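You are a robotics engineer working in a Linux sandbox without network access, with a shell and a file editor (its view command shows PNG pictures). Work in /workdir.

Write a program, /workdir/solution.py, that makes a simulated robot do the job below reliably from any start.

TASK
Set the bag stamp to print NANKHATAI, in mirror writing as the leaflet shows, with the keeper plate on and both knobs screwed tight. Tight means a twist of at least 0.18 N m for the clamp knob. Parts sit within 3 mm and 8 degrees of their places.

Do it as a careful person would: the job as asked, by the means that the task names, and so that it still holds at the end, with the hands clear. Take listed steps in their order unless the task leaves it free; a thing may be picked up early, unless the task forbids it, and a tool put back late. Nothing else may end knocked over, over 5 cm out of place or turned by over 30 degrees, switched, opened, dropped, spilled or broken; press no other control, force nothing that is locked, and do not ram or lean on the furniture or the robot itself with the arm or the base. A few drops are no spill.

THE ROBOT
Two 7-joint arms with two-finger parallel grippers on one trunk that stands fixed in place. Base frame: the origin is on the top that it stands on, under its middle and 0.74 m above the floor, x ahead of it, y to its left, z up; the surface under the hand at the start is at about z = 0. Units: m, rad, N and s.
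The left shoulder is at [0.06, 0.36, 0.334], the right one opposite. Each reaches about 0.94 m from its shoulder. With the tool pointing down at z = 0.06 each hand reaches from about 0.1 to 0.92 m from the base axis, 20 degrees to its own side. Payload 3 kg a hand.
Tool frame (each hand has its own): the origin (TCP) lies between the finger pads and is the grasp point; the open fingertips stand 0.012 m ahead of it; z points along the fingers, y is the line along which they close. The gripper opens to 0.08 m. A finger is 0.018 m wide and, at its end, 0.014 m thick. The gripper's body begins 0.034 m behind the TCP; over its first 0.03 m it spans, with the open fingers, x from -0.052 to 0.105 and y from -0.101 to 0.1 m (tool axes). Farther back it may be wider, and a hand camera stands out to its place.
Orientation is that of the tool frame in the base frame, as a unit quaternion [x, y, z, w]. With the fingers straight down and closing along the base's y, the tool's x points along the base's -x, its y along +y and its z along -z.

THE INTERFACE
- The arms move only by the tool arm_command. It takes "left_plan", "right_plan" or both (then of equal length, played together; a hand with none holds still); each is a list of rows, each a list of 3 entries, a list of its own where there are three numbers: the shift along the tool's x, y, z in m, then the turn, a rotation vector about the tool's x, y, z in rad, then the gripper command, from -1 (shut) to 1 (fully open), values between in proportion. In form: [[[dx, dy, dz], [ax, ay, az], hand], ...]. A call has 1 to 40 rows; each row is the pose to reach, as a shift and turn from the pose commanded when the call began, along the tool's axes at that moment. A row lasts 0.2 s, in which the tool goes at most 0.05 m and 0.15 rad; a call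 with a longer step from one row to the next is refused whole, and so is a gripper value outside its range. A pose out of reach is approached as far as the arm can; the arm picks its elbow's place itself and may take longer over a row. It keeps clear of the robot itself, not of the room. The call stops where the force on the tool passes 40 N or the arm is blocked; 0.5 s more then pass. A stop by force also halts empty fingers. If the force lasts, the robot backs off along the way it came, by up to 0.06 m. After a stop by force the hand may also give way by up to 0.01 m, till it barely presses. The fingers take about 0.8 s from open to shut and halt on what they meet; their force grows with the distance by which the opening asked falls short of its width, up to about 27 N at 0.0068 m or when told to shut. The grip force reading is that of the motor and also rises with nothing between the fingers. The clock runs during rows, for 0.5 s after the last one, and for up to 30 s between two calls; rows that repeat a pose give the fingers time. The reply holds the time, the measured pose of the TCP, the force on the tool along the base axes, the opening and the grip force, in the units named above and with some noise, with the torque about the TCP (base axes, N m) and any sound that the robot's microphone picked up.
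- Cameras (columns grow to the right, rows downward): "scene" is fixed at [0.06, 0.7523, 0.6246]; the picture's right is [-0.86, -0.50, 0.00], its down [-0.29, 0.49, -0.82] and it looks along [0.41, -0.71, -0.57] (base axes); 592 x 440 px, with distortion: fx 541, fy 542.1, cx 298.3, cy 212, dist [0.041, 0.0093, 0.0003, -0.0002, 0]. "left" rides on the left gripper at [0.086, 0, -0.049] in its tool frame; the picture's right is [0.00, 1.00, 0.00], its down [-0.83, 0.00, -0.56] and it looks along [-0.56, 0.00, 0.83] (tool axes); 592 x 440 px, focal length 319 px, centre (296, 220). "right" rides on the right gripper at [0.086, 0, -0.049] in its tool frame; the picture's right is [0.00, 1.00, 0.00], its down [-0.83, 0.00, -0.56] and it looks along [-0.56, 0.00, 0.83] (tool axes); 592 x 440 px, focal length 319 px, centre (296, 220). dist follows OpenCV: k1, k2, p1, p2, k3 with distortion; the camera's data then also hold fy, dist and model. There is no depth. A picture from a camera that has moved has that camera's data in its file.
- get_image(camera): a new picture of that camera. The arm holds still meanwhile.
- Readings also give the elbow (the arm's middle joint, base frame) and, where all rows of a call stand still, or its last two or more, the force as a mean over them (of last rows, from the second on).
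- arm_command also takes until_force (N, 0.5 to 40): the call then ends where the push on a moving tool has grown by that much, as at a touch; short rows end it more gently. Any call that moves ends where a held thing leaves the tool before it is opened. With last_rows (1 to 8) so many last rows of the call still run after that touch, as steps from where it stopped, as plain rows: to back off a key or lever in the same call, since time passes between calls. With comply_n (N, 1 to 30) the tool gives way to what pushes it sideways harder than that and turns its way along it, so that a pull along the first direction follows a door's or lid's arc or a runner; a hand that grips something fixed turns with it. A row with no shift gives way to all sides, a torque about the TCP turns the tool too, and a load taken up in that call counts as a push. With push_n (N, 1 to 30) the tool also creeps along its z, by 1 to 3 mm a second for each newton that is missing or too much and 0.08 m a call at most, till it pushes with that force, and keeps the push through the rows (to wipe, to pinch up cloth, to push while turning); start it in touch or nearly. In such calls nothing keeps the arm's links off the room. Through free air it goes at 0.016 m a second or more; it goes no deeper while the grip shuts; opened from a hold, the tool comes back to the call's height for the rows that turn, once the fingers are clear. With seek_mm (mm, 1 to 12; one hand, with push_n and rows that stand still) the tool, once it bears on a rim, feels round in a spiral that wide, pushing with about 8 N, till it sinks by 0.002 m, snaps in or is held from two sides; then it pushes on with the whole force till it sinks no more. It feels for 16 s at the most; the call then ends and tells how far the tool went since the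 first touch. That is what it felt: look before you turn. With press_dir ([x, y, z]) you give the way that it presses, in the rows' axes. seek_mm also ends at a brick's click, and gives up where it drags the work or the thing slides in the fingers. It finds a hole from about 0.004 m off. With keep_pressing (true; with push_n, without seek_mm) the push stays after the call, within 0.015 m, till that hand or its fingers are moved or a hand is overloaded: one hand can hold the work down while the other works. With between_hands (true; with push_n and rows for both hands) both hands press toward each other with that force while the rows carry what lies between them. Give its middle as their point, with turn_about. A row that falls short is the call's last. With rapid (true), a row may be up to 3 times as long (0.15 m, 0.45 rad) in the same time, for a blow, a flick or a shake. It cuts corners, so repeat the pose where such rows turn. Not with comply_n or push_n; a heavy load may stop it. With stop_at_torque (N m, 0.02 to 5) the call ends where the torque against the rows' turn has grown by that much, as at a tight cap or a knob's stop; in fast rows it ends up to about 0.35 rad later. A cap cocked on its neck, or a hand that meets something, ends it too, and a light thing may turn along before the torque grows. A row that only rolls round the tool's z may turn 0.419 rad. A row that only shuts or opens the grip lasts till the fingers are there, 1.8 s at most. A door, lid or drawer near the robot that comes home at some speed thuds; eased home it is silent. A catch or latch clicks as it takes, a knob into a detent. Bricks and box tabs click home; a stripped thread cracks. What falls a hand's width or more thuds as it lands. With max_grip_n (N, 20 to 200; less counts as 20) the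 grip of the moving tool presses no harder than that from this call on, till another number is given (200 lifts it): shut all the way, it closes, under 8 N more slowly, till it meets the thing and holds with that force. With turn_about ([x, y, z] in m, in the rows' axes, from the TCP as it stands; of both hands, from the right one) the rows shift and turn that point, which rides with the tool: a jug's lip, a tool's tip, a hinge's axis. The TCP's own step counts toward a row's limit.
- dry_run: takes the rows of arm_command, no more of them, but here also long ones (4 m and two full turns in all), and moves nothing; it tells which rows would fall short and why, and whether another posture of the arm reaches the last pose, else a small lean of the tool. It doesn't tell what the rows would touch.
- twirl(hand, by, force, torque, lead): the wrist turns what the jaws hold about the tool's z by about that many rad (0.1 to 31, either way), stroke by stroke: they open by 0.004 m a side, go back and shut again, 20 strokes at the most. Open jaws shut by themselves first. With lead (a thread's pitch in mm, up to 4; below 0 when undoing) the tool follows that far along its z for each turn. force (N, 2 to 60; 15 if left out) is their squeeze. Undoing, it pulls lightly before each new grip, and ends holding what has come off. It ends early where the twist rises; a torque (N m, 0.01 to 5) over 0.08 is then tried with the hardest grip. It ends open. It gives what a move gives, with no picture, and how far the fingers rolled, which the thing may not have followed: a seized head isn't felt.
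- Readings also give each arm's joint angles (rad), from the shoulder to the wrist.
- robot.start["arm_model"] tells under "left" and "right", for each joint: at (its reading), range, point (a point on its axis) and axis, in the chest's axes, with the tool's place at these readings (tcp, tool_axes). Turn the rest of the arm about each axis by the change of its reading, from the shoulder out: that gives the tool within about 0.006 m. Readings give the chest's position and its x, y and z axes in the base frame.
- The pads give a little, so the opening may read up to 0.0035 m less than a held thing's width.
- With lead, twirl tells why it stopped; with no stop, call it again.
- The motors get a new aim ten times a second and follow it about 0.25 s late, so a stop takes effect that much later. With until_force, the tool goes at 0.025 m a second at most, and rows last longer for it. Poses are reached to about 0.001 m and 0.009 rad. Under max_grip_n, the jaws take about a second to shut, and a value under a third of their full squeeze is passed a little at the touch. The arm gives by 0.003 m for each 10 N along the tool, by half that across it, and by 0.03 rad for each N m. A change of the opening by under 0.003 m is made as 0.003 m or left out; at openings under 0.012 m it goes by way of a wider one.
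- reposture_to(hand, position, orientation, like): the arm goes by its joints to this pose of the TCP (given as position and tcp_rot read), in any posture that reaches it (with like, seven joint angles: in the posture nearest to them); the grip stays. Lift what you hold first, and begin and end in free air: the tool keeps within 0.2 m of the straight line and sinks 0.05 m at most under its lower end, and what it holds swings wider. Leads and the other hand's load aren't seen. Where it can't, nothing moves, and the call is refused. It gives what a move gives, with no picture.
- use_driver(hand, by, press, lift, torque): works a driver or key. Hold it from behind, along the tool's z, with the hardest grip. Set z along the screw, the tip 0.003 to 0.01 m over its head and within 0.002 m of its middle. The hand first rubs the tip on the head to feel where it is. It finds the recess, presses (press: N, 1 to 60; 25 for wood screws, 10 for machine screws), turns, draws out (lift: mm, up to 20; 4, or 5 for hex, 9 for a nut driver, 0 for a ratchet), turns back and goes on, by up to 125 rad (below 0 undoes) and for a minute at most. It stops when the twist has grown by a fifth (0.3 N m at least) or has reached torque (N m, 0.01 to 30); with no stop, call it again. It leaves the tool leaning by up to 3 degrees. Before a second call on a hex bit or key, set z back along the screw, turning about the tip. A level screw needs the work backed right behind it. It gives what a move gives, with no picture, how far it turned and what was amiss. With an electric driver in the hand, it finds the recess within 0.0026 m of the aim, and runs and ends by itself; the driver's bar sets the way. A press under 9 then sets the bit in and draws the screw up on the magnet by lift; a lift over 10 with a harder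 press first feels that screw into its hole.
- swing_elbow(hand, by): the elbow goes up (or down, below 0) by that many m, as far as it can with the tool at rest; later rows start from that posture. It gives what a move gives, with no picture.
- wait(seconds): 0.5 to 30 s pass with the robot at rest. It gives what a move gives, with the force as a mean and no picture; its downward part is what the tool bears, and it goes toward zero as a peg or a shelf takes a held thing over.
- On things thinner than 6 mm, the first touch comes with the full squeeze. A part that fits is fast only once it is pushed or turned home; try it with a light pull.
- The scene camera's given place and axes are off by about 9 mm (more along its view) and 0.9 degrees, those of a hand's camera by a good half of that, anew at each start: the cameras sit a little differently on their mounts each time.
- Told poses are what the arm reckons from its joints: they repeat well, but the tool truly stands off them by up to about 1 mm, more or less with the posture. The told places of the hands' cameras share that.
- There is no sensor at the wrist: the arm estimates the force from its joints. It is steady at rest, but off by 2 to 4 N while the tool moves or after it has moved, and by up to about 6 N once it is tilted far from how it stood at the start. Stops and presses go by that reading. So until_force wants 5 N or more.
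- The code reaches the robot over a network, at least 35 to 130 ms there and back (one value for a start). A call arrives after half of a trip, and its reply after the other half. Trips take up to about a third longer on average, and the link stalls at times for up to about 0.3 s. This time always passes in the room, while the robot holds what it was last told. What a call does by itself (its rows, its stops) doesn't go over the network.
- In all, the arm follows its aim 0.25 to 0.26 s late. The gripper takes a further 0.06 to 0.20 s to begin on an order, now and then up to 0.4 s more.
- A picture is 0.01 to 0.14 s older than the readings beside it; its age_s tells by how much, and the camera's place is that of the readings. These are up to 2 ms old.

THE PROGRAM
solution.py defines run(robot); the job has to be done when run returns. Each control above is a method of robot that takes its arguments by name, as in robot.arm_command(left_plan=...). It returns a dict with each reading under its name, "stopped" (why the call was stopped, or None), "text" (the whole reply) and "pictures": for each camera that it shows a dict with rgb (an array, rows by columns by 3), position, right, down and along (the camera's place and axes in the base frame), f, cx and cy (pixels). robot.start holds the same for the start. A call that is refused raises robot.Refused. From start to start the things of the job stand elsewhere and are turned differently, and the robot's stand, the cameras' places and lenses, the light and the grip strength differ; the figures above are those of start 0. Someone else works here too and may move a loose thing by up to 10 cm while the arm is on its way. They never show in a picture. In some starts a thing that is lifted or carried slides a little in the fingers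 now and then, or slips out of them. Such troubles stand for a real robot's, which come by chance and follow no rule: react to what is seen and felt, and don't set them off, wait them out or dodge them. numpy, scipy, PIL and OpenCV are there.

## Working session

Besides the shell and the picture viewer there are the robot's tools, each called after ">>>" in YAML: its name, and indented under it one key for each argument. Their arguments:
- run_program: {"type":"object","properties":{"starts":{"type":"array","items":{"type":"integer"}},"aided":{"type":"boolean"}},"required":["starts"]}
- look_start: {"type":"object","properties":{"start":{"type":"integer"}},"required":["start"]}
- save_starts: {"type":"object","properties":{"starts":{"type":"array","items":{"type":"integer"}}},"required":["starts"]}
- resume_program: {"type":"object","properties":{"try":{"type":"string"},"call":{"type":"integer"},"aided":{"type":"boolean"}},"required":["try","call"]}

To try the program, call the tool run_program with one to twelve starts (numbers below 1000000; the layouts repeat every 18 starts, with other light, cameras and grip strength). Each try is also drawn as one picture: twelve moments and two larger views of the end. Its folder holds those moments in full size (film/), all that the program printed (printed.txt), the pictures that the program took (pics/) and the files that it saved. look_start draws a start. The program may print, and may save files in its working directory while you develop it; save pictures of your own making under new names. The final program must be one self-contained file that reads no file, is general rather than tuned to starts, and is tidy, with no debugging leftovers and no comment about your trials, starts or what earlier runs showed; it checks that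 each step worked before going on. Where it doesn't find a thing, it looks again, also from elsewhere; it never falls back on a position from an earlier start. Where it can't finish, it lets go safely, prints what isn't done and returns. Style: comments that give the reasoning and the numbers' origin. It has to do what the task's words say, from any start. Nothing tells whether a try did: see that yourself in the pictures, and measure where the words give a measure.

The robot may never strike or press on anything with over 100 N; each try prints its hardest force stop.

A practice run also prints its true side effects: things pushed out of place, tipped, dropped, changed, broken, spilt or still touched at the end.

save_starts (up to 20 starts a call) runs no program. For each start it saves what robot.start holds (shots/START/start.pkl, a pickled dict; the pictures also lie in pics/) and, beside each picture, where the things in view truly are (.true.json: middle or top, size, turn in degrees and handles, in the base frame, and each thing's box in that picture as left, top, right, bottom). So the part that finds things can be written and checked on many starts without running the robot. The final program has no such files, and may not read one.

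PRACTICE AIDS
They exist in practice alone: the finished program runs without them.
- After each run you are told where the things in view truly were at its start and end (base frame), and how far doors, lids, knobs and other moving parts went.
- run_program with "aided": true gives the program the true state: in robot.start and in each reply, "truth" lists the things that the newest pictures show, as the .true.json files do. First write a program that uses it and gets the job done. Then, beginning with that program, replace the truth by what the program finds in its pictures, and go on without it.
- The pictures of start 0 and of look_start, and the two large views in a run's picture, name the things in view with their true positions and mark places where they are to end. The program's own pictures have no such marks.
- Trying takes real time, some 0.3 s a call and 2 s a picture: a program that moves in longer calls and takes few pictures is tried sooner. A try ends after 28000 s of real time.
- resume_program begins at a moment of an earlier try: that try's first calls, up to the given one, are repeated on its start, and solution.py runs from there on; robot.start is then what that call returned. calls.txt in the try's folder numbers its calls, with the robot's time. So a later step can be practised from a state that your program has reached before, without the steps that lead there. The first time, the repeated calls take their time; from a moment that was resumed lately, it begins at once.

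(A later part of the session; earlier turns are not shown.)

```bash
cd /workdir; cat dev/p2_vision.py | head -c 29000
```

```text
# ----------------------------------------------------------------------------------------------
# Pictures
# ----------------------------------------------------------------------------------------------

# Where the hand camera is said to sit; its axes are the picture's right, down and along.
CAMERA_LEAN = 34.2 * DEG
MOUNT = shift(0.086, 0, -0.0485) @ spin(1, -CAMERA_LEAN) @ spin(2, np.pi / 2)


def ramp(x, zero, one):
    return np.clip((x - zero) / (one - zero), 0, 1).astype(np.float32)


def blur(image, sigma):
    return cv2.GaussianBlur(image, (0, 0), sigma)


def sample(image, px):
    """The image at these (column, row) places, interpolated."""
    px = np.asarray(px, np.float32)
    grid = px.reshape(len(px), -1, 2)
    out = cv2.remap(image, grid, None, cv2.INTER_LINEAR, borderMode=cv2.BORDER_REPLICATE)
    return out.reshape(px.shape[:-1] + image.shape[2:])


def fixed(px):
    """Pixel places in sixteenths, as OpenCV draws them."""
    return np.clip(np.rint(px * 16), -1e6, 1e6).astype(np.int32)


def fill_hull(image, px, value):
    cv2.fillConvexPoly(image, cv2.convexHull(fixed(px)), value, shift=4)


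class Camera:
    """What is learnt about a hand camera: where it really sits, and how it shows the table's wood."""

    def __init__(self):
        self.mount = MOUNT
        self.wood = None


class View:
    """A picture of a hand camera, with maps of how much each pixel looks like each material.

    The maps come from the ratios green/red and blue/green, counted from those of the wood, since
    ratios hardly change with shade. In logs, grey things lie at (0.21, 0.33), the green board at
    (0.55, 0.09), brass at (-0.03, -0.75) and the blocks' cream at (0.10, 0.08). Sunlight shifts
    all of them by up to 0.07, so cream is counted from the wood close by.
    """

    def __init__(self, picture, camera, in_hand):
        self.camera, self.f = camera, picture["f"]
        self.centre = np.array([picture["cx"], picture["cy"]]) - 0.5
        axes = np.column_stack([picture[k] for k in ("right", "down", "along")])
        self.tool = pose(picture["position"], Rotation.from_matrix(axes).as_matrix()) @ inv(MOUNT)
        self.in_hand = in_hand.grown(0.001).at(self.tool)
        self.rgb = blur(picture["rgb"].astype(np.float32), 0.6) + 2
        self.size = np.array(self.rgb.shape[1::-1])
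        r, g, b = np.log(blur(self.rgb, 0.6)).transpose(2, 0, 1)
        u, v = g - r, b - g
        if camera.wood is None:
            wood = (u < -0.1) & (u > -0.6) & (v < -0.2) & (v > -0.7)
            camera.wood = np.median(u[wood]), np.median(v[wood])
        u, v = u - camera.wood[0], v - camera.wood[1]
        red = ramp(u, -0.2, -0.6)
        wood = (np.abs(u) < 0.1) & (np.abs(v) < 0.15)
        light = g - np.median(g[wood] if wood.mean() > 0.03 else g)
        # An opening wider than a block takes the blocks off the wood.
        filled = np.where(blur((u < -0.1).astype(np.float32), 2) > 0.03, 1, blur(u, 2))
        ground = ndimage.grey_opening(filled, 75).clip(-0.1, 0.04)
        grey = ramp(v, 0.08, 0.22) * ramp(u, 0.0, 0.1) * ramp(u, 0.46, 0.36)
        # Where red and cream blend, and where a block's side mirrors the wood in front of
        # something grey, the ratios are those of wood; both count as cream.
        pale = ramp(u - ground, 0.02, 0.06) * ramp(u + v, 0.46, 0.32)
        cream = np.maximum.reduce([pale, ndimage.grey_closing(blur(grey, 1), 61) - grey,
                                   ndimage.grey_dilation(red, 5) * ramp(u + v, 0.3, 0.15)])
        maps = {
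            "wood": wood,
            "grey": grey,
            "dark": grey * ramp(light, -0.1, -0.4),
            "green": ramp(u - 0.62 * v, 0.15, 0.35) * ramp(u, 0.2, 0.4),
            "brass": ramp(v, -0.25, -0.55) * ramp(u, -0.35, -0.2),
            "pale": pale * ramp(g - ndimage.grey_opening(blur(g, 2), 75), 0.05, 0.15),
            "cream": cream * (1 - red),
            "red": red,
        }
        self.maps = {cue: np.uint8(255 * image) for cue, image in maps.items()}

    def amount(self, cue, px):
        """How much these places look like the material, from 0 to 1."""
        return sample(self.maps[cue], px) / np.float32(255)

    @property
    def T(self):
        return self.tool @ self.camera.mount

    @property
    def eye(self):
        return self.T[:3, 3]

    def depth(self, points):
        return (points - self.eye) @ self.T[:3, 2]

    def project(self, points):
        T = self.T
        p = (points - T[:3, 3]) @ T[:3, :3]
        return p[..., :2] / np.maximum(p[..., 2:], 1e-3) * self.f + self.centre

    def on_plane(self, px, z):
        """Where the rays through these pixels meet the level z."""
        px = np.asarray(px, float)
        rays = np.concatenate([(px - self.centre) / self.f, np.ones_like(px[..., :1])], -1)
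        rays = rays @ self.T[:3, :3].T
        return self.eye + rays * (z - self.eye[2]) / np.minimum(rays[..., 2:], -1e-3)

    def shows(self, points, hidden=NOTHING, margin=3):
        """Which points lie in the picture, and not behind the hand or those boxes."""
        px = self.project(points)
        inside = ((px > margin) & (px < self.size - 1 - margin)).all(-1)
        return inside & ~(self.in_hand + hidden).hide(self.eye, points)

    def steepness(self, point):
        """The sine of the angle at which the camera looks down on the point."""
        return (self.eye[2] - point[2]) / norm(self.eye - point)


# ----------------------------------------------------------------------------------------------
# The shapes of the things, in mm as measured in calibrated pictures; z = 0 is their underside
# ----------------------------------------------------------------------------------------------

@dataclass
class Edges:
    """Points along a shape's edges.

    Each has the edge's direction, the normal of the face that it bounds, the normal of a face that
    must be turned away for it to count (or zero), and the map that is high on its face and low
    beside it ("" for any contrast).
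    """
    points: np.ndarray
    along: np.ndarray
    normal: np.ndarray
    averted: np.ndarray
    cue: np.ndarray

    @staticmethod
    def line(a, b, normal, cue="", averted=(0, 0, 0), spacing=2.5):
        """From a to b, which runs counterclockwise round the face; corners are left out."""
        a, b = np.array(a, float), np.array(b, float)
        count = max(1, round(norm(b - a) / spacing))
        points = a + np.outer((np.arange(count) + 0.5) / count, b - a)
        each = lambda v: np.tile(np.array(v, float), (count, 1))
        return Edges(points * MM, each((b - a) / norm(b - a)), each(normal), each(averted),
                     np.full(count, cue, object))

    @staticmethod
    def face(corners, cue="", spacing=2.5):
        """Round a flat face whose corners are given counterclockwise."""
        corners = np.array(corners, float)
        normal = np.cross(corners, np.roll(corners, -1, 0)).sum(0)
        return Edges.join(Edges.line(a, b, normal / norm(normal), cue, spacing=spacing)
                          for a, b in zip(corners, np.roll(corners, -1, 0)))

    @staticmethod
    def prism(outline, z0, z1, cue, spacing=2.5):
        """Where an upright prism of one colour stands out: its top or bottom edge, by the view."""
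        lines, up = [], np.array([0, 0, 1.0])
        for a, b in zip(outline, np.roll(outline, -1, 0)):
            wall = np.cross(np.r_[b - a, 0], up) / norm(b - a)
            for p, q, z, normal, averted in ((a, b, z1, up, wall), (b, a, z1, wall, up),
                                             (a, b, z0, wall, -up)):
                lines.append(Edges.line((*p, z), (*q, z), normal, cue, averted, spacing))
        return Edges.join(lines)

    @staticmethod
    def join(parts):
        return Edges(*map(np.concatenate, zip(*(vars(part).values() for part in parts))))

    def __add__(self, other):
        return Edges.join([self, other])

    def turned(self):
        """The same edges after half a turn about z."""
        vectors = (self.points, self.along, self.normal, self.averted)
        return Edges(*(v * [-1, -1, 1] for v in vectors), self.cue)


@dataclass
class Shape:
    """Edges to fit, boxes to keep clear of, and convex parts to paint in the colour `cue`.

    A block also has its letter's outlines. `mark` is the point that a blob of colour gives away.
    """
    edges: Edges
    solid: Boxes
    cue: str = ""
    parts: list = field(default_factory=list)
    glyph: list = field(default_factory=list)
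    mark: tuple = (0, 0, 0)

    @property
    def corners(self):
        return np.vstack(self.parts)

    def middle(self, T):
        return carry(T, self.solid.T[:, :3, 3].mean(0))

    def rest(self, T, level):
        """The pose T, raised or lowered till the shape touches that level."""
        return shift(z=level - carry(T, self.corners)[:, 2].min()) @ T


def oblong(x, y):
    return np.array([(-x, -y), (x, -y), (x, y), (-x, y)], float)


def circle(radius, count=24):
    angles = np.arange(count) * 2 * np.pi / count
    return radius * np.c_[np.cos(angles), np.sin(angles)]


def raised(outline, z):
    return np.c_[outline, np.full(len(outline), z)]


def solid_of(*layers):
    """The corners of a convex part, from pairs of an outline and its height."""
    return np.vstack([raised(outline, z) for outline, z in layers]) * MM


WORD = "NANKHATAI"
TYPE_HEIGHT, BODY_TOP, FOOT_TOP = 31, 28, 10

# The mirrored letters as seen from above with their tops toward +y; holes run clockwise.
GLYPHS = {
    "N": [[(-6, -8), (-3.3, -8), (3.4, 1.8), (3.4, -8), (6, -8), (6, 8), (3.3, 8), (-3.4, -1.8),
           (-3.4, 8), (-6, 8)]],
    "A": [[(-6, -8), (-3.3, -8), (-2.2, -4), (2.2, -4), (3.3, -8), (6, -8), (6, -6.7), (1.3, 8),
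           (-1.3, 8), (-6, -6.7)], [(-1.3, -1.4), (0, 2), (1.3, -1.4)]],
    "K": [[(-6, 5.3), (0.8, -0.3), (-6, -6), (-6, -8), (-3.3, -8), (3.4, -2.7), (3.4, -8), (6, -8),
           (6, 8), (3.4, 8), (3.4, 2.5), (-3.3, 8), (-6, 8)]],
    "H": [[(-6, -8), (-3.4, -8), (-3.4, -1.3), (3.4, -1.3), (3.4, -8), (6, -8), (6, 8), (3.4, 8),
           (3.4, 1.3), (-3.4, 1.3), (-3.4, 8), (-6, 8)]],
    "T": [[(-1.3, -8), (1.3, -8), (1.3, 5.5), (6, 5.5), (6, 8), (-6, 8), (-6, 5.5), (-1.3, 5.5)]],
    "I": [oblong(1.3, 8)],
    "L": [[(-6, -8), (6, -8), (6, 8), (3.4, 8), (3.4, -5.5), (-6, -5.5)]],
    "E": [[(-6, -8), (6, -8), (6, 8), (-6, 8), (-6, 5.5), (3.4, 5.5), (3.4, 1.3), (-4, 1.3),
           (-4, -1.3), (3.4, -1.3), (3.4, -5.5), (-6, -5.5)]],
}
SAME_UPSIDE_DOWN = "NHI"
HALF_TURN = spin(2, np.pi)


def block_shape(glyph):
    """A block: a foot 14 x 24 with a chamfer below, a body 14 x 19 with a bevel, and the letter."""
    profile = [(-12, 1.5), (12, 1.5), (12, 10), (9.5, 10), (9.5, 27), (-9.5, 27), (-9.5, 10), (-12, 10)]
    half = Edges.face([(7, y, z) for y, z in profile])
    for y, z0, z1 in ((12, 1.5, 10), (9.5, 10, 27)):
        half += Edges.face([(7, y, z0), (-7, y, z0), (-7, y, z1), (7, y, z1)])
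    for a, b, wall in (((7, 12, 10), (-7, 12, 10), (0, 1, 0)), ((7, 9.5, 27), (-7, 9.5, 27), (0, 1, 0)),
                       ((7, -9.5, 27), (7, 9.5, 27), (1, 0, 0))):
        half += Edges.line(a, b, (0, 0, 1), averted=wall)
    edges = half + half.turned() + Edges.face(raised(oblong(5.5, 10.5)[::-1], 0))
    glyph = [np.array(outline, float) for outline in glyph]
    for outline in glyph:
        edges += Edges.prism(outline, BODY_TOP, TYPE_HEIGHT, "red", 2.0)
    parts = [solid_of((oblong(5.5, 10.5), 0), (oblong(7, 12), 1.5), (oblong(7, 12), FOOT_TOP)),
             solid_of((oblong(7, 9.5), FOOT_TOP), (oblong(7, 9.5), 27), (oblong(6, 8.5), BODY_TOP))]
    solid = Boxes.mm((-7, 7, -12, 12, 0, FOOT_TOP), (-7, 7, -9.5, 9.5, FOOT_TOP, TYPE_HEIGHT))
    return Shape(edges, solid, "cream", parts, glyph, (0, 0, 0.0295))


BLOCKS = {letter: block_shape(glyph) for letter, glyph in GLYPHS.items()}
BLANK = block_shape([])     # a block whose letter is not known

# A knob is a knurled disc with a threaded hole right through and a collar 2 mm high beneath.
KNOB_TOP, RIM, COLLAR, BORE = 12, circle(12.6), circle(7), circle(3.2, 12)
KNOB = Shape(Edges.join(Edges.face(raised(outline, z), spacing=2.0) for outline, z in (
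                 (RIM, KNOB_TOP), (BORE, KNOB_TOP), (RIM[::-1], 2), (COLLAR[::-1], 0), (BORE[::-1], 0)))
             + Edges.join(Edges.line((*a, z), (*b, z), np.r_[a + b, 0] / norm(a + b), averted=(0, 0, up))
                          for a, b in zip(RIM, np.roll(RIM, -1, 0)) for z, up in ((2, -1), (KNOB_TOP, 1))),
             Boxes.mm((-12, 12, -5, 5, 0, KNOB_TOP)).at(spin(2, np.arange(4) * np.pi / 4)),
             "dark", [solid_of((COLLAR, 0), (RIM, 2), (RIM, KNOB_TOP))], mark=(0, 0, 0.007))

# The holder has nine pockets 18 mm apart and 10 mm deep between bevelled dividers, and two studs.
HOLDER_TOP, POCKET_FLOOR, PITCH, STUD_X, STUD_TOP = 18, 8, 18, 115, 33
HOLDER = Shape(Edges.face(raised(oblong(133, 26), HOLDER_TOP), "grey", 3.0),
               Boxes.mm((-133, 133, -26, 26, 0, HOLDER_TOP),
                        *[(x - 3, x + 3, -3, 3, HOLDER_TOP, STUD_TOP) for x in (-STUD_X, STUD_X)]))
HOLLOW = Boxes.mm((-133, 133, -26, 26, 0, POCKET_FLOOR),      # the holder without its dividers
                  *[(x0 * s, x1 * s, y0 * s, y1 * s, 0, HOLDER_TOP) for s in (-1, 1)
                    for x0, x1, y0, y1 in ((-133, 133, 12.5, 26), (79.5, 133, -12.5, 12.5))])
DIVIDERS = Edges.join(Edges.line((x + dx, -10, z), (x + dx, 10, z), normal, spacing=4.0)
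                      for x in (np.arange(8) - 3.5) * PITCH
                      for dx, z, normal in ((0.5, 18, (0, 0, 1)), (1.5, 17, (0.7, 0, 0.7))))
POCKETS = Shape(HOLDER.edges + DIVIDERS + DIVIDERS.turned(), HOLLOW)

PLATE_TOP = 4
PLATE = Shape(Edges.prism(oblong(133, 21), 0, PLATE_TOP, "brass", 3.0)
              + Edges.prism(oblong(80.2, 10.3)[::-1], 0, PLATE_TOP, "brass", 2.0),
              Boxes.mm(*[(x0 * s, x1 * s, y0 * s, y1 * s, 0, PLATE_TOP) for s in (-1, 1)
                         for x0, x1, y0, y1 in ((-133, 133, 10.5, 21), (80.5, 133, -10.5, 10.5))]),
              "brass", [solid_of((oblong(133, 21), 0), (oblong(133, 21), PLATE_TOP))])
RESTS = Boxes.mm(*[(x - 5, x + 5, -30, 30, -12, 0) for x in (-70, 70)])   # under the plate at first

MAT = Shape(Edges.prism(oblong(110, 110), 0, 8, "grey", 5.0), Boxes.mm((-110, 110, -110, 110, 0, 8)))
BOARD = Shape(Edges.prism(oblong(140, 85), 0, 8, "green", 5.0), Boxes.mm((-140, 140, -85, 85, 0, 8)))

# The leaflet is an A3 sheet that leans back by 27 degrees from its foot line, which runs along y.
LEAFLET = Shape(Edges.face([(0, 210, 0), (0, -210, 0), (135, -210, 265), (135, 210, 265)], "grey", 5.0),
                Boxes.mm((0.5, 12, -211, 211, 0, 298)).at(spin(1, 27 * DEG))
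                + Boxes.mm((70, 195, -211, 211, 0, 130)))


# ----------------------------------------------------------------------------------------------
# Fitting a shape's edges to pictures
# ----------------------------------------------------------------------------------------------

def find_edges(view, edges, T, reach, hidden):
    """Looks up to `reach` pixels to both sides of each visible edge point for the edge.

    Returns the points' indices, the places found, the directions looked in, and how many points
    should have been visible. Far off, the material's map guides; close by, colour steps are sharper.
    """
    points = carry(T, edges.points)
    sight = (view.eye - points) / norm(view.eye - points)[:, None]
    own = sight @ T[:3, :3]
    index = np.flatnonzero((np.sum(own * edges.normal, 1) > 0.12) & (np.sum(own * edges.averted, 1) < 0.08))
    index = index[view.shows(points[index] + 0.002 * sight[index], hidden)]
    if not len(index):
        return index, np.zeros((0, 2)), np.zeros((0, 2)), 0
    px = view.project(points[index])
    tangent = view.project(points[index] + 1e-4 * edges.along[index] @ T[:3, :3].T) - px
    tangent /= np.maximum(norm(tangent), 1e-9)[:, None]
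    outward = np.c_[-tangent[:, 1], tangent[:, 0]]
    offsets = np.arange(-reach - 1.5, reach + 1.6, 0.5)
    places = (px[:, None, None] + offsets[:, None, None] * outward[:, None, None]
              + np.array([-1.5, 0, 1.5])[:, None] * tangent[:, None, None])
    colour = sample(view.rgb, places).mean(2)
    step = norm(colour[:, 4:] - colour[:, :-4]) / (norm(colour.mean(1))[:, None] + 30)
    for cue in set(edges.cue[index]) - {""}:
        these = edges.cue[index] == cue
        level = view.amount(cue, places[these]).mean(2)
        fall = np.maximum(level[:, :-4] - level[:, 4:], 0)
        step[these] = fall * 0.3 if reach > 3 else step[these] * (0.15 + fall)
    offsets = offsets[2:-2]
    peak = (step[:, 1:-1] >= step[:, :-2]) & (step[:, 1:-1] > step[:, 2:])
    liked = step[:, 1:-1] * peak * np.exp(-0.5 * (offsets[1:-1] / (reach + 0.5)) ** 2)
    k, rows = liked.argmax(1) + 1, np.arange(len(index))
    left, top, right = step[rows, k - 1], step[rows, k], step[rows, k + 1]
    found = offsets[k] + 0.25 * (right - left) / np.maximum(2 * top - left - right, 1e-9)
    good = liked.max(1) > 0.025
    return index[good], (px + found[:, None] * outward)[good], outward[good], len(index)


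def fit_edges(views, shape, place, spread, reaches, others=NOTHING):
    """Robust least squares over a few numbers, all starting at 0, that place a shape in pictures.

    place(numbers) gives the shape's pose, or one for each view; spread tells how far off each
    number may be; others are further boxes that hide edges. Returns the numbers, the share of the
    visible edge points that found their edge, and how many did.
    """
    spread = np.asarray(spread, float)
    poses = lambda x: np.broadcast_to(place(x), (len(views), 4, 4))
    x = np.zeros(len(spread))
    for reach in reaches:
        # The shape's own boxes are shrunk a little, so that they don't hide their own edges.
        inner = shape.solid.grown(-0.001)
        found = [find_edges(view, shape.edges, T, reach, inner.at(T) + others)
                 for view, T in zip(views, poses(x))]

        def misses(x):
            return np.concatenate([
                np.sum((view.project(carry(T, shape.edges.points[index])) - px) * outward, 1)
                for view, T, (index, px, outward, _) in zip(views, poses(x), found)])

        miss = misses(x)
        J = np.column_stack([(misses(x + d) - miss) / 1e-3 for d in np.diag(spread * 1e-3)])
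        change = np.zeros(len(x))
        for scale in np.maximum(reach * np.array([1, 0.5, 0.3, 0.2, 0.2]), 0.5):
            # Neighbouring points err alike, so each counts as good to 1.5 px against the spread.
            weight = 1 / (1 + ((miss + J @ change) / scale) ** 2) ** 2 / 1.5 ** 2
            change = -np.linalg.solve(J.T * weight @ J + np.eye(len(x)), J.T * weight @ miss + x / spread)
        x = x + change * spread
    # An edge counts as found within a pixel, or close up within the shapes' own accuracy.
    near = [np.full(len(f[0]), max(1, 0.00055 * view.f / norm(view.eye - T[:3, 3])))
            for view, T, f in zip(views, poses(x), found)]
    hits = int(np.sum(np.abs(misses(x)) < np.concatenate(near)))
    return x, hits / max(sum(f[3] for f in found), 1), hits


def fit_level(views, shape, T, reaches, others=NOTHING, spread=(0.008, 0.008, 0.0002, 0.1)):
    """Fits a shape that may slide and turn on its support. Returns the pose, share and hits."""
    about = shift(*shape.middle(T))
    place = lambda x: about @ flat(*x) @ inv(about) @ T
    x, share, hits = fit_edges(views, shape, place, spread, reaches, others)
    return place(x), share, hits


def fit_held(view, shape, held):
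    """Where a held thing really is, in tool axes; also the share and number of edge points found.

    The pads fix its side and two of its turns. It may have turned about their axis, and slid
    between them, above all downward; the search starts from three amounts of that.
    """
    down = view.tool[2, :3] * [-1, 0, -1]
    down /= norm(down)
    across = np.cross([0, 1, 0], down)
    spread = [0.003, 0.0015, 0.0005, 0.015, 0.06, 0.015]
    fits = []
    for slid in (0, 0.004, 0.008):
        slide = lambda x: (slid + x[0]) * down + x[1] * across + [0, x[2], 0]
        moved = lambda x: shift(*slide(x)) @ twist(np.r_[0, 0, 0, x[3:]]) @ held
        x, share, hits = fit_edges([view], shape, lambda x: view.tool @ moved(x), spread, [7, 4, 3, 2])
        fits.append((moved(x), share, hits))
    return max(fits, key=lambda fit: fit[1] * fit[2])


def fit_holder(view, T, others):
    """Refits the holder in a close view. Its dividers show several edges side by side, so the fit
    starts from three places along it."""
    spread = (0.003, 0.003, 0.0003, 0.03)
    fits = [fit_level([view], POCKETS, T @ shift(x=dx), [6, 3, 2, 2], others, spread)
            for dx in (0, -0.0012, 0.0012)]
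    return max(fits, key=lambda fit: fit[1])


def calibrate(camera, views, T):
    """Finds where the camera sits, and the holder with it, from views of it from all sides."""
    for reach in (20, 14, 8, 5, 3, 2, 2):
        def place(x):
            mount = camera.mount @ twist(x[:6])
            return [view.T @ inv(view.tool @ mount) @ T @ flat(*x[6:]) for view in views]

        spread = [0.008] * 3 + [0.015] * 3 + [0.006, 0.006, 1e-5, 0.04]
        x, share, _ = fit_edges(views, HOLDER, place, spread, [reach])
        camera.mount, T = camera.mount @ twist(x[:6]), T @ flat(*x[6:])
    return T, share


# ----------------------------------------------------------------------------------------------
# Finding large things in a map of the table
# ----------------------------------------------------------------------------------------------

CELL = 0.004
GRID = np.stack(np.meshgrid(np.arange(0.06, 0.74, CELL), np.arange(-0.68, 0.72, CELL), indexing="ij"), -1)


def table_map(views, cue, z):
    """A map on the level z from above: 1 where the material is, -1 where not, 0 where unseen."""
    points = raised(GRID.reshape(-1, 2), z)
    total, weights = np.zeros(len(points)), np.full(len(points), 1e-9)
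    for view in views:
        weight = view.shows(points) / norm(points - view.eye) ** 6
        px = view.project(points).reshape(GRID.shape)
        total += weight * (sample(blur(view.maps[cue], 1.2), px).ravel() / 127.5 - 1)
        weights += weight
    return (total / weights).reshape(GRID.shape[:2]).astype(np.float32)


def match_map(image, inside, border, yaws):
    """The place and turn at which the map is high in one rectangle and low in the rest of a larger.

    Both are (x0, x1, y0, y1) in mm. Returns x, y, yaw and a score that is 1 for a perfect match.
    """
    half = int(np.hypot(np.abs(border[:2]).max(), np.abs(border[2:]).max()) * MM / CELL) + 1
    offsets = (np.indices((2 * half + 1,) * 2).transpose(1, 2, 0) - half) * CELL / MM
    best = (0, 0, 0, -1)
    for yaw in yaws:
        x, y = (offsets @ rot(2, yaw)[:2, :2]).transpose(2, 0, 1)
        core, whole = ((x > a) & (x < b) & (y > c) & (y < d) for a, b, c, d in (inside, border))
        kernel = (core / core.sum() - (whole & ~core) / (whole & ~core).sum()) / 2
        score = cv2.filter2D(image, -1, kernel, borderType=cv2.BORDER_CONSTANT)
        if score.max() > best[3]:
            best = (*GRID[np.unravel_index(score.argmax(), score.shape)], yaw, score.max())
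    return best


def find_oblong(views, shape, cue, x, y, z):
    """A thing of one colour with these half sizes and its top at z (mm), or None."""
    *place, yaw, score = match_map(table_map(views, cue, z * MM), (-x, x, -y, y),
                                   (-x - 14, x + 14, -y - 14, y + 14), np.arange(0, 180, 3) * DEG)
    top = shape.edges.points[:, 2].max()
    return flat(*place, z * MM - top, yaw) if score > 0.4 else None


def find_plate(views):
    """The plate wherever it lies and however it is tilted, from views from two sides; or None."""
    T = find_oblong(views, PLATE, "brass", 133, 21, 20)
    if T is None:
        return None
    x, share, _ = fit_edges(views, PLATE, lambda x: T @ twist(x), [0.01, 0.01, 0.015, 0.1, 0.1, 0.06],
                            [24, 16, 10, 6, 4, 3, 2, 2])
    return T @ twist(x) if share > 0.45 else None


def find_leaflet(views):
    """The leaflet's foot line: paper behind it, and none before it or to its sides."""
    x, y, yaw, score = match_map(table_map(views, "grey", 0), (0, 50, -212, 212),
                                 (-24, 50, -260, 260), np.arange(-21, 22, 3) * DEG)
    return flat(x, y, 0, yaw) if score > 0.4 else None


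# ----------------------------------------------------------------------------------------------
# Finding blocks and knobs by painting them
# ----------------------------------------------------------------------------------------------

RED_WEIGHT = 2.5    # red is told more surely than cream, whose sides take on the wood's colour


class Patch:
    """A square of a view round a point, `half` mm to each side, at `fine` pixels to the mm.

    `body` and `red` tell for each pixel how it speaks for (1) or against (-1) the shape's colour and
    red; both are 0 outside the picture and behind the hand. `letter` is what it says for a letter's
    field, which need not be red all over.
    """

    def __init__(self, view, point, cue, half, fine):
        self.view, self.size = view, int(2 * half * fine)
        self.scale = fine * view.depth(point) / MM / view.f
        self.origin = view.project(point) - self.size / 2 / self.scale
        px = self.origin + np.stack(np.meshgrid(*[np.arange(self.size)] * 2), -1) / self.scale
        self.seen = ((px > 0) & (px < view.size - 1)).all(-1).astype(np.float32)
        for corners in view.in_hand.corners:
            fill_hull(self.seen, self.project(corners), 0)
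        self.body, self.red = ((2 * view.amount(c, px) - 1) * self.seen for c in (cue, "red"))
        self.letter = np.maximum(RED_WEIGHT * self.red, self.body).clip(min=-0.5)

    def project(self, points):
        return (self.view.project(points) - self.origin) * self.scale

    def paint(self, shape, T):
        """An image that is 1 on the shape's body and 2 on its letter."""
        image = np.zeros((self.size, self.size), np.uint8)

        def letter():
            for z in np.linspace(BODY_TOP, TYPE_HEIGHT, 3):
                outlines = [self.project(carry(T, raised(line, z) * MM)) for line in shape.glyph]
                cv2.fillPoly(image, [fixed(px) for px in outlines], 2, shift=4)

        faces_camera = carry(inv(T), self.view.eye)[2] > BODY_TOP * MM
        if shape.glyph and not faces_camera:
            letter()
        for part in shape.parts:
            fill_hull(image, self.project(carry(T, part)), 1)
        if shape.glyph and faces_camera:
            letter()
        return image

    def evidence(self, shape, T):
        """The sum of what speaks for the shape there, and the number of pixels seen of it."""
        image = self.paint(shape, T)
        return np.array([self.body[image == 1].sum() + self.letter[image == 2].sum(),
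                         self.seen[image > 0].sum() + 1])


LETTER_FIELD = block_shape([oblong(6.5, 8.5)])

# What a blob of each colour may give away: a block's letter, a block whose letter faces away, a knob.
ANY_LETTER = block_shape([oblong(6, 8)])
SOUGHT = {"red": ANY_LETTER, "pale": replace(ANY_LETTER, mark=(0, 0, 0.013)), "dark": KNOB}

# How a thing may lie, and whether it then leans on something. A block stands, lies on its broad
# side, or on its narrow side with the letter 8 degrees down, as its foot is the wider part.
BLOCK_LIES = ([(np.eye(4), False), (spin(1, np.pi / 2), False), (spin(0, 98 * DEG), False),
               (spin(0, np.pi), False)]
              + [(spin(axis, angle * DEG), True) for axis in (0, 1) for angle in (25, 62, 118)]
              + [(spin(1, np.pi / 2) @ spin(2, angle * DEG), True) for angle in (-28, 28)])
KNOB_LIES = [(np.eye(4), False), (spin(0, np.pi / 2), False), (spin(0, 20 * DEG), True),
             (spin(0, 40 * DEG), True)]


def guess_poses(view, px, shape, level):
    """For each way that the thing at this blob may lie, the pose that matches best and whether it
    leans; the best first."""
    is_block = shape is not KNOB
    patch = Patch(view, view.on_plane(px, level + 0.015), shape.cue, 46 if is_block else 34, 0.8)
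    steps = np.array(list(itertools.product(range(-7, 8), repeat=2)))
    moved = np.array([np.roll([patch.body, patch.letter], -step, (2, 1)).ravel() for step in steps])
    guesses = []
    for lie, leans in BLOCK_LIES if is_block else KNOB_LIES:
        poses, paintings = [], []
        for yaw in np.arange(0, 360, 10 if is_block else 30) * DEG:
            T = shape.rest(spin(2, yaw) @ lie, level)
            mark = carry(T, shape.mark)
            poses.append(shift(*view.on_plane(px, mark[2]) - mark) @ T)
            image = patch.paint(shape, poses[-1])
            paintings.append(np.ravel([image == 1, image == 2]))
        scores = np.array(paintings, np.float
```

```bash
cd /workdir; cat dev/p2_vision.py | tail -c +29001; cat dev/p3_scene.py
```

```text
32) @ moved.T
        k, step = np.unravel_index(scores.argmax(), scores.shape)
        mark = carry(poses[k], shape.mark)
        T = shift(*view.on_plane(px + steps[step] / patch.scale, mark[2]) - mark) @ poses[k]
        guesses.append((scores.max(), T, leans))
    return [guess[1:] for guess in sorted(guesses, key=lambda guess: -guess[0])]


def fit_lying(views, shape, T, level, leans, reaches, others=NOTHING):
    """Fits a small thing that touches the level; only a leaning one may change its tilt."""
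    about, tilt = shift(*shape.middle(T)), 0.2 if leans else 1e-4
    place = lambda x: shape.rest(about @ twist(np.r_[x[:2], 0, x[2:]]) @ inv(about) @ T, level)
    x, share, hits = fit_edges(views, shape, place, [0.003, 0.003, tilt, tilt, 0.15], reaches, others)
    return place(x), share, hits


def read_letter(views, T):
    """The letter whose outline correlates best with the red on a block, and the block's pose with
    that letter's top toward +y; also that correlation and its lead over the next best reading.

    Pictures disagree by up to a millimetre, so each may shift by that much.
    """
    readings = [(letter, turned) for letter in BLOCKS
                for turned in ([T] if letter in SAME_UPSIDE_DOWN else [T, T @ HALF_TURN])]
    scores, weights = np.zeros(len(readings)), 1e-9
    for view in views:
        patch = Patch(view, carry(T, BLANK.mark), "cream", 18, 3)
        field = (patch.paint(LETTER_FIELD, T) == 2) & (patch.seen > 0)
        if field.sum() < 0.7 * (patch.paint(LETTER_FIELD, T) == 2).sum() + 100:
            continue
        drawn = [blur((patch.paint(BLOCKS[letter], turned) == 2).astype(np.float32), patch.scale)[field]
                 for letter, turned in readings]
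        shown = [np.roll(patch.red, step, (0, 1))[field]
                 for step in itertools.product(range(-4, 5), repeat=2)]
        drawn, shown = (a - a.mean(1, keepdims=True) for a in map(np.array, (drawn, shown)))
        weight = field.sum() / patch.scale ** 2
        scores += weight * (drawn @ shown.T / (np.outer(norm(drawn), norm(shown)) + 1e-6)).max(1)
        weights += weight
    second, best = np.argsort(scores)[-2:]
    return *readings[best], scores[best] / weights, (scores[best] - scores[second]) / weights


# ----------------------------------------------------------------------------------------------
# What is known of the table
# ----------------------------------------------------------------------------------------------

# The table stands in a corner; the arms keep inside the nearest that its two walls come.
WALLS = Boxes.mm((755, 900, -1500, 1500, 0, 1500), (-500, 900, -800, -680, 0, 1500))
STAND = Boxes.mm((-200, 110, -90, 90, 0, 400),              # clamped to the table between the arms
                 (-60, 135, 290, 430, 0, 200), (-60, 135, -430, -290, 0, 200))      # and their feet
UNSEEN = Boxes.mm((120, 760, -680, 700, 0, 65), (430, 760, -450, 360, 0, 170),
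                  (500, 760, -450, 360, 0, 275))            # all that may be there before looking
CLOSE = 0.28        # within this distance a letter's stroke is three pixels wide or more


@dataclass(eq=False)
class Thing:
    """A part of the stamp: its pose and the level that it touches.

    It is `sure` once its height and tilt are known, which takes views from two directions.
    """
    shape: Shape
    T: np.ndarray
    level: float = 0.0
    leans: bool = False
    sure: bool = False
    letter: str = ""
    looks: int = 0      # close looks at it that have left doubt

    @property
    def solid(self):
        return self.shape.solid.at(self.T)

    @property
    def middle(self):
        return self.shape.middle(self.T)

    @property
    def is_block(self):
        return self.shape.cue == "cream"

    @property
    def upright(self):
        return self.T[2, 2] > np.cos(8 * DEG)

    def __str__(self):
        name = {"cream": "block " + self.letter, "dark": "knob", "brass": "plate"}[self.shape.cue]
        return name.strip()


def pocket(k):
    """The k-th letter's place in the holder. A stamp is set from right to left."""
    return shift((len(WORD) // 2 - k) * PITCH * MM, 0, POCKET_FLOOR * MM)


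def two_directions(views, point):
    """Whether two of the views see the point from close by, and 20 degrees or more apart."""
    sights = np.array([view.eye - point for view in views]).reshape(-1, 3)
    sights = (sights / norm(sights)[:, None])[norm(sights) < CLOSE]
    return (sights @ sights.T).min(initial=1) < np.cos(20 * DEG)


def weigh(views, shape, T):
    """How far the colours bear a small shape out: in mm^2 a view, and as a share of its area."""
    patches = [Patch(view, shape.middle(T), shape.cue, 26, 2) for view in views]
    total, area = sum(patch.evidence(shape, T) for patch in patches)
    return float(total / 4 / len(views)), float(total / area)


class Scene:
    def __init__(self):
        self.holder = self.leaflet = self.mat = self.board = None
        self.rests = self.cloth = NOTHING
        self.plate = None       # while it lies about
        self.loose = []         # blocks and knobs that lie about
        self.fitted = {}        # what has been put on the holder, by place, in the holder's frame

    @property
    def blocks(self):
        return [thing for thing in self.loose if thing.is_block]

    @property
    def knobs(self):
        return [thing for thing in self.loose if not thing.is_block]

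    def complete(self):
        """Whether all parts are accounted for: the word's letters, two spare ones and two knobs."""
        return len(self.loose) + sum(place.shape is not PLATE for place in self.fitted) >= len(WORD) + 4

    def doubtful(self):
        """The things whose pose or letter wants a closer look, and hasn't had three."""
        return [thing for thing in self.loose if thing.looks < 3
                and (not thing.sure or thing.is_block and thing.upright and not thing.letter)]

    def add(self, thing):
        if thing.shape is PLATE:
            self.plate = thing
        else:
            self.loose.append(thing)

    def remove(self, thing):
        if thing is self.plate:
            self.plate = None
        else:
            self.loose.remove(thing)

    def on_holder(self, thing):
        """Whether the thing is on the holder, or so near that it would be in the fingers' way."""
        return thing.solid.gaps(HOLDER.solid.at(self.holder)).min() < 0.015

    def note_fitted(self, place):
        """Counts a part as fitted if it has been seen sitting in this place."""
        for thing, seat in itertools.product(self.loose + [self.plate], place.seats):
            if thing and thing.sure and thing.shape is place.shape:
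                distance, angle = apart(thing.T, self.holder @ seat)
                if distance < 0.002 and (angle < 6 * DEG or thing.shape is KNOB and thing.upright):
                    self.remove(thing)
                    thing.T, self.fitted[place] = seat, thing
                    return True
        return False

    def supports(self, holder=HOLDER.solid):
        """The large things that something may lie on or lean against."""
        known = ((MAT.solid, self.mat), (BOARD.solid, self.board), (holder, self.holder))
        return sum((solid.at(T) for solid, T in known if T is not None), self.rests)

    def screens(self):
        """The things with red on them that are no part of the job."""
        return self.cloth + (NOTHING if self.leaflet is None else LEAFLET.solid.at(self.leaflet))

    def things(self, but=None):
        lying = [thing.solid for thing in self.loose + [self.plate] if thing not in (but, None)]
        fitted = [thing.solid.at(self.holder) for thing in self.fitted.values() if thing is not but]
        return sum(lying + fitted, NOTHING)

    def fixtures(self):
        return TABLE + WALLS + STAND + (UNSEEN if self.leaflet is None else self.screens()) + self.supports()

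    def obstacles(self, but=None):
        return self.fixtures() + self.things(but)

    def bearers(self, holder=HOLDER.solid):
        """All that is broad enough to bear a block or a knob."""
        boxes = sum((thing.solid.at(self.holder) for thing in self.fitted.values()), self.supports(holder))
        boxes += self.plate.solid if self.plate else NOTHING
        return boxes[boxes.half[:, :2].min(1) > 0.004]

    def levels(self, point):
        """The heights of the table and of what could bear a thing within its length of the point."""
        boxes = self.bearers(HOLLOW)
        near = norm(np.maximum(np.abs(boxes.local(point)) - boxes.half, 0)[:, :2]) < 0.025
        return sorted({0.0, *np.round(boxes.T[:, 2, 3] + boxes.half[:, 2], 3)[near].tolist()})

    def is_possible(self, shape, T, level, leans):
        """A thing can't cut into another, float beside one, or lean on nothing."""
        solid = shape.solid.at(shift(z=0.002) @ T)
        under = np.r_[shape.middle(T)[:2], level - 0.002]
        borne = level == 0 or self.bearers().distance(under) < 0.004
        propped = solid.gaps(self.supports() + self.things()).min() < 0.005
        return solid.gaps(self.bearers(HOLLOW)).min() > -0.003 and borne and (propped or not leans)

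    # Large things

    def map_large_things(self, views):
        """Places the boards, the plate, the leaflet and the cloth, as far as the views show them."""
        def find(shape, cue, *size):
            T = find_oblong(views, shape, cue, *size)
            return None if T is None else fit_level(views, shape, T, [8, 4, 2])[0]

        self.mat, self.board = find(MAT, "grey", 110, 110, 8), find(BOARD, "green", 140, 85, 8)
        self.leaflet = fit_level(views, LEAFLET, self.leaflet, [14, 8, 4, 2])[0]
        T = find_plate(views)
        if T is not None:
            self.plate, self.rests = Thing(PLATE, T), RESTS.at(T)
        # The checked cloth is the patch that is not wood round the place where red is dense.
        known = (self.supports() + self.screens() + WALLS).distance(raised(GRID.reshape(-1, 2), 0.01))
        free = known.reshape(GRID.shape[:2]) > 0.012
        dense = blur(np.float32(free & (table_map(views, "red", 0.02) > 0)), 0.02 / CELL) > 0.15
        near = ndimage.distance_transform_edt(~dense) < 0.09 / CELL
        other = ndimage.binary_opening(table_map(views, "wood", 0.02) < 0, iterations=2)
        cloth = ndimage.binary_propagation(dense & other, mask=other & near & free)
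        for row in range(0, len(cloth), 4):
            xy = GRID[row:row + 4][cloth[row:row + 4]] / MM
            if len(xy):
                self.cloth += Boxes.mm((*np.c_[xy.min(0) - 2, xy.max(0) + 2].ravel(), 0, 35))

    # Blocks and knobs

    def blobs(self, view, cue):
        """Pixels in the middle of patches of that colour that have about the size of the sought."""
        if cue == "red":
            _, _, stats, px = cv2.connectedComponentsWithStats(np.uint8(view.maps[cue] > 127))
            px, size, least, most = px[1:], np.sqrt(stats[1:, cv2.CC_STAT_AREA]), 0.0012, 0.03
        else:
            patch = np.uint8(blur(view.maps[cue], 1.5) > 127)
            patch = cv2.morphologyEx(patch, cv2.MORPH_CLOSE, np.ones((7, 7) if cue == "dark" else 1))
            radius = blur(cv2.distanceTransform(patch, cv2.DIST_L2, 5), 1)
            peaks = (radius == ndimage.maximum_filter(radius, 31)) & (radius > 4)
            px, size, least, most = np.argwhere(peaks)[:, ::-1] * 1.0, radius[peaks], 0.0055, 0.018
        points = view.on_plane(px, 0.02)
        size, distance = size * view.depth(points) / view.f, norm(points - view.eye)
        screens = (self.screens() + WALLS + STAND).grown(0.008)
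        if cue == "dark" and self.mat is not None:
            screens += MAT.solid.at(shift(z=0.016) @ self.mat)
        keep = (view.shows(points, screens, margin=8) & (size > least) & (size < most)
                & (distance < 0.45) & (view.eye[2] - 0.02 > 0.5 * distance))
        return list(zip(px[keep], points[keep]))

    def explains(self, view, px):
        """Whether a known thing covers this pixel."""
        return self.things().grown(0.002).hide(view.eye, view.on_plane(px[None], 0))[0]

    def identify(self, view, px, sought, views):
        """The thing at a blob, in the pose that suits the views best; None if there is none."""
        point, shape = view.on_plane(px, 0.02), KNOB if sought is KNOB else BLANK
        others = self.things() + self.screens()
        near = [v for v in views if v is not view and v.shows(point[None], others, 20)[0]
                and v.steepness(point) > 0.5]
        views = [view] + sorted(near, key=lambda v: norm(v.eye - point))[:3]
        levels = self.levels(point)
        # One view can leave a tilt ambiguous, so the guesses come from two.
        guesses = [(view, *guess) for guess in guess_poses(view, px, sought, levels[0])[:5]]
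        point = carry(guesses[0][1], sought.mark)
        for v in views[1:2]:
            guesses += [(v, *guess) for guess in guess_poses(v, v.project(point), sought, levels[0])[:3]]
        found = []
        for (v, start, leans), level in itertools.product(guesses, levels):
            mark = carry(start, sought.mark)
            start = shift(*v.on_plane(v.project(mark), mark[2] + level - levels[0]) - mark) @ start
            T = fit_lying([v], shape, start, level, leans, [4, 2], others)[0]
            T, share, hits = fit_lying(views, shape, T, level, leans, [5, 3, 2, 2], others)
            colour, part = weigh(views, sought, T)
            # An edge point found counts as much as 8 mm^2 of colour, one missed against it; the
            # rarer and the impossible poses have to be better by a margin.
            score = colour + 8 * hits * (2 - 1 / max(share, 0.1)) / len(views)
            score -= 60 * leans + 250 * (not self.is_possible(shape, T, level, leans))
            found.append((score, part, share, Thing(shape, T, level, leans)))
        score, part, share, thing = max(found, key=lambda entry: entry[0])
        thing.dbg = [(round(f[0]), round(f[1], 2), round(f[2], 2), round(np.arccos(f[3].T[2, 2].clip(-1, 1)) / DEG), f[3].level) for f in sorted(found, key=lambda e: -e[0])[:3]]  # DEBUG
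        self.last = thing  # DEBUG
        # Pictures disagree a little, so the edges of the best pose are checked in each on its own.
        _, shares, hits = zip(*[fit_lying([v], shape, thing.T, thing.level, False, [3, 2], others)
                                for v in views])
        share = np.average(shares, weights=np.add(hits, 1))
        thing.dbg.insert(0, (round(score), round(part, 2), round(float(share), 2), max(hits)))  # DEBUG
        if part < 0.25 or share < 0.58 or max(hits) < 25:
            return None
        thing.sure = two_directions(views, thing.middle)
        self.read(thing, views)
        return thing

    def read(self, thing, views):
        """Names a standing block's letter if the views leave no doubt."""
        views = [view for view in views
                 if view.steepness(thing.middle) > 0.6 and norm(view.eye - thing.middle) < CLOSE]
        if thing.is_block and thing.upright and views and not thing.letter:
            letter, T, match, lead = read_letter(views, thing.T)
            if match > 0.7 and lead > 0.07:
                thing.letter, thing.shape, thing.T = letter, BLOCKS[letter], T

    def discover(self, views):
        """Adds the blocks and knobs that the views show and that are not known yet."""
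        for cue, sought in SOUGHT.items():
            blobs = [(norm(point - view.eye) / view.steepness(point) ** 2, view, px)
                     for view in views for px, point in self.blobs(view, cue)]
            for _, view, px in sorted(blobs, key=lambda blob: blob[0]):
                if not self.explains(view, px):
                    thing = self.identify(view, px, sought, views)
                    if thing and self.things().distance(thing.middle) > 0.002:
                        self.loose.append(thing)
                    else: self.rejected.append((cue, view.on_plane(px, .02), self.last.dbg[0]))  # DEBUG

    def confirm(self, thing, view):
        """Whether the view shows the thing where it is known to lie; if so it refines the pose."""
        others = self.things(thing) + self.screens()
        T, share, hits = fit_lying([view], thing.shape, thing.T, thing.level, False, [5, 3, 2], others)
        self.checks.append((str(thing), round(share, 2), hits, round(weigh([view], thing.shape, T)[1], 2), round(apart(T, thing.T)[0] / MM, 1)))  # DEBUG
        if share < 0.5 or hits < 15 or weigh([view], thing.shape, T)[1] < 0.1:
            return False
        thing.T = T
        self.read(thing, [view])
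        return True

    def still_there(self, thing, view):
        """Brings all that the view shows up to date; tells whether this thing is where it was."""
        if thing.shape is PLATE:
            T, share, hits = fit_level([view], PLATE, thing.T, [10, 6, 3, 2], self.things(thing))
            self.checks.append((str(thing), round(share, 2), hits, round(apart(T, thing.T)[0] / MM, 1)))  # DEBUG
            thing.sure = share > 0.55 and hits > 40
            thing.T = T if thing.sure else thing.T
            self.update([view])
            return thing.sure
        there = self.confirm(thing, view)
        self.update([view], but=thing if there else None)
        thing.sure &= there
        return there

    def update(self, views, but=None):
        """Checks the loose things that the views show well, and looks for new ones.

        A thing that is not confirmed stays on the list, unsure, till its place is seen empty or
        something is found there afresh.
        """
        doubted = []
        for thing in self.loose:
            corners, others = carry(thing.T, thing.shape.corners), self.things(thing) + self.screens()
            clear = [view for view in views if view.shows(corners, others).mean() > 0.7
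                     and view.steepness(thing.middle) > 0.4 and norm(view.eye - thing.middle) < 0.36]
            if not clear or thing is but:
                continue
            view = min(clear, key=lambda view: norm(view.eye - thing.middle))
            second_look = not thing.sure and two_directions(clear, thing.middle)
            if second_look or not self.confirm(thing, view):
                doubted.append((thing, weigh(clear, thing.shape, thing.T)[1] < -0.5))
        for thing, _ in doubted:
            self.loose.remove(thing)
        self.discover(views)
        for thing, gone in doubted:
            if not gone and self.things().distance(thing.middle) > 0.008:
                thing.sure = False
                self.loose.append(thing)
Scene.rejected = []; Scene.checks = []  # DEBUG
```

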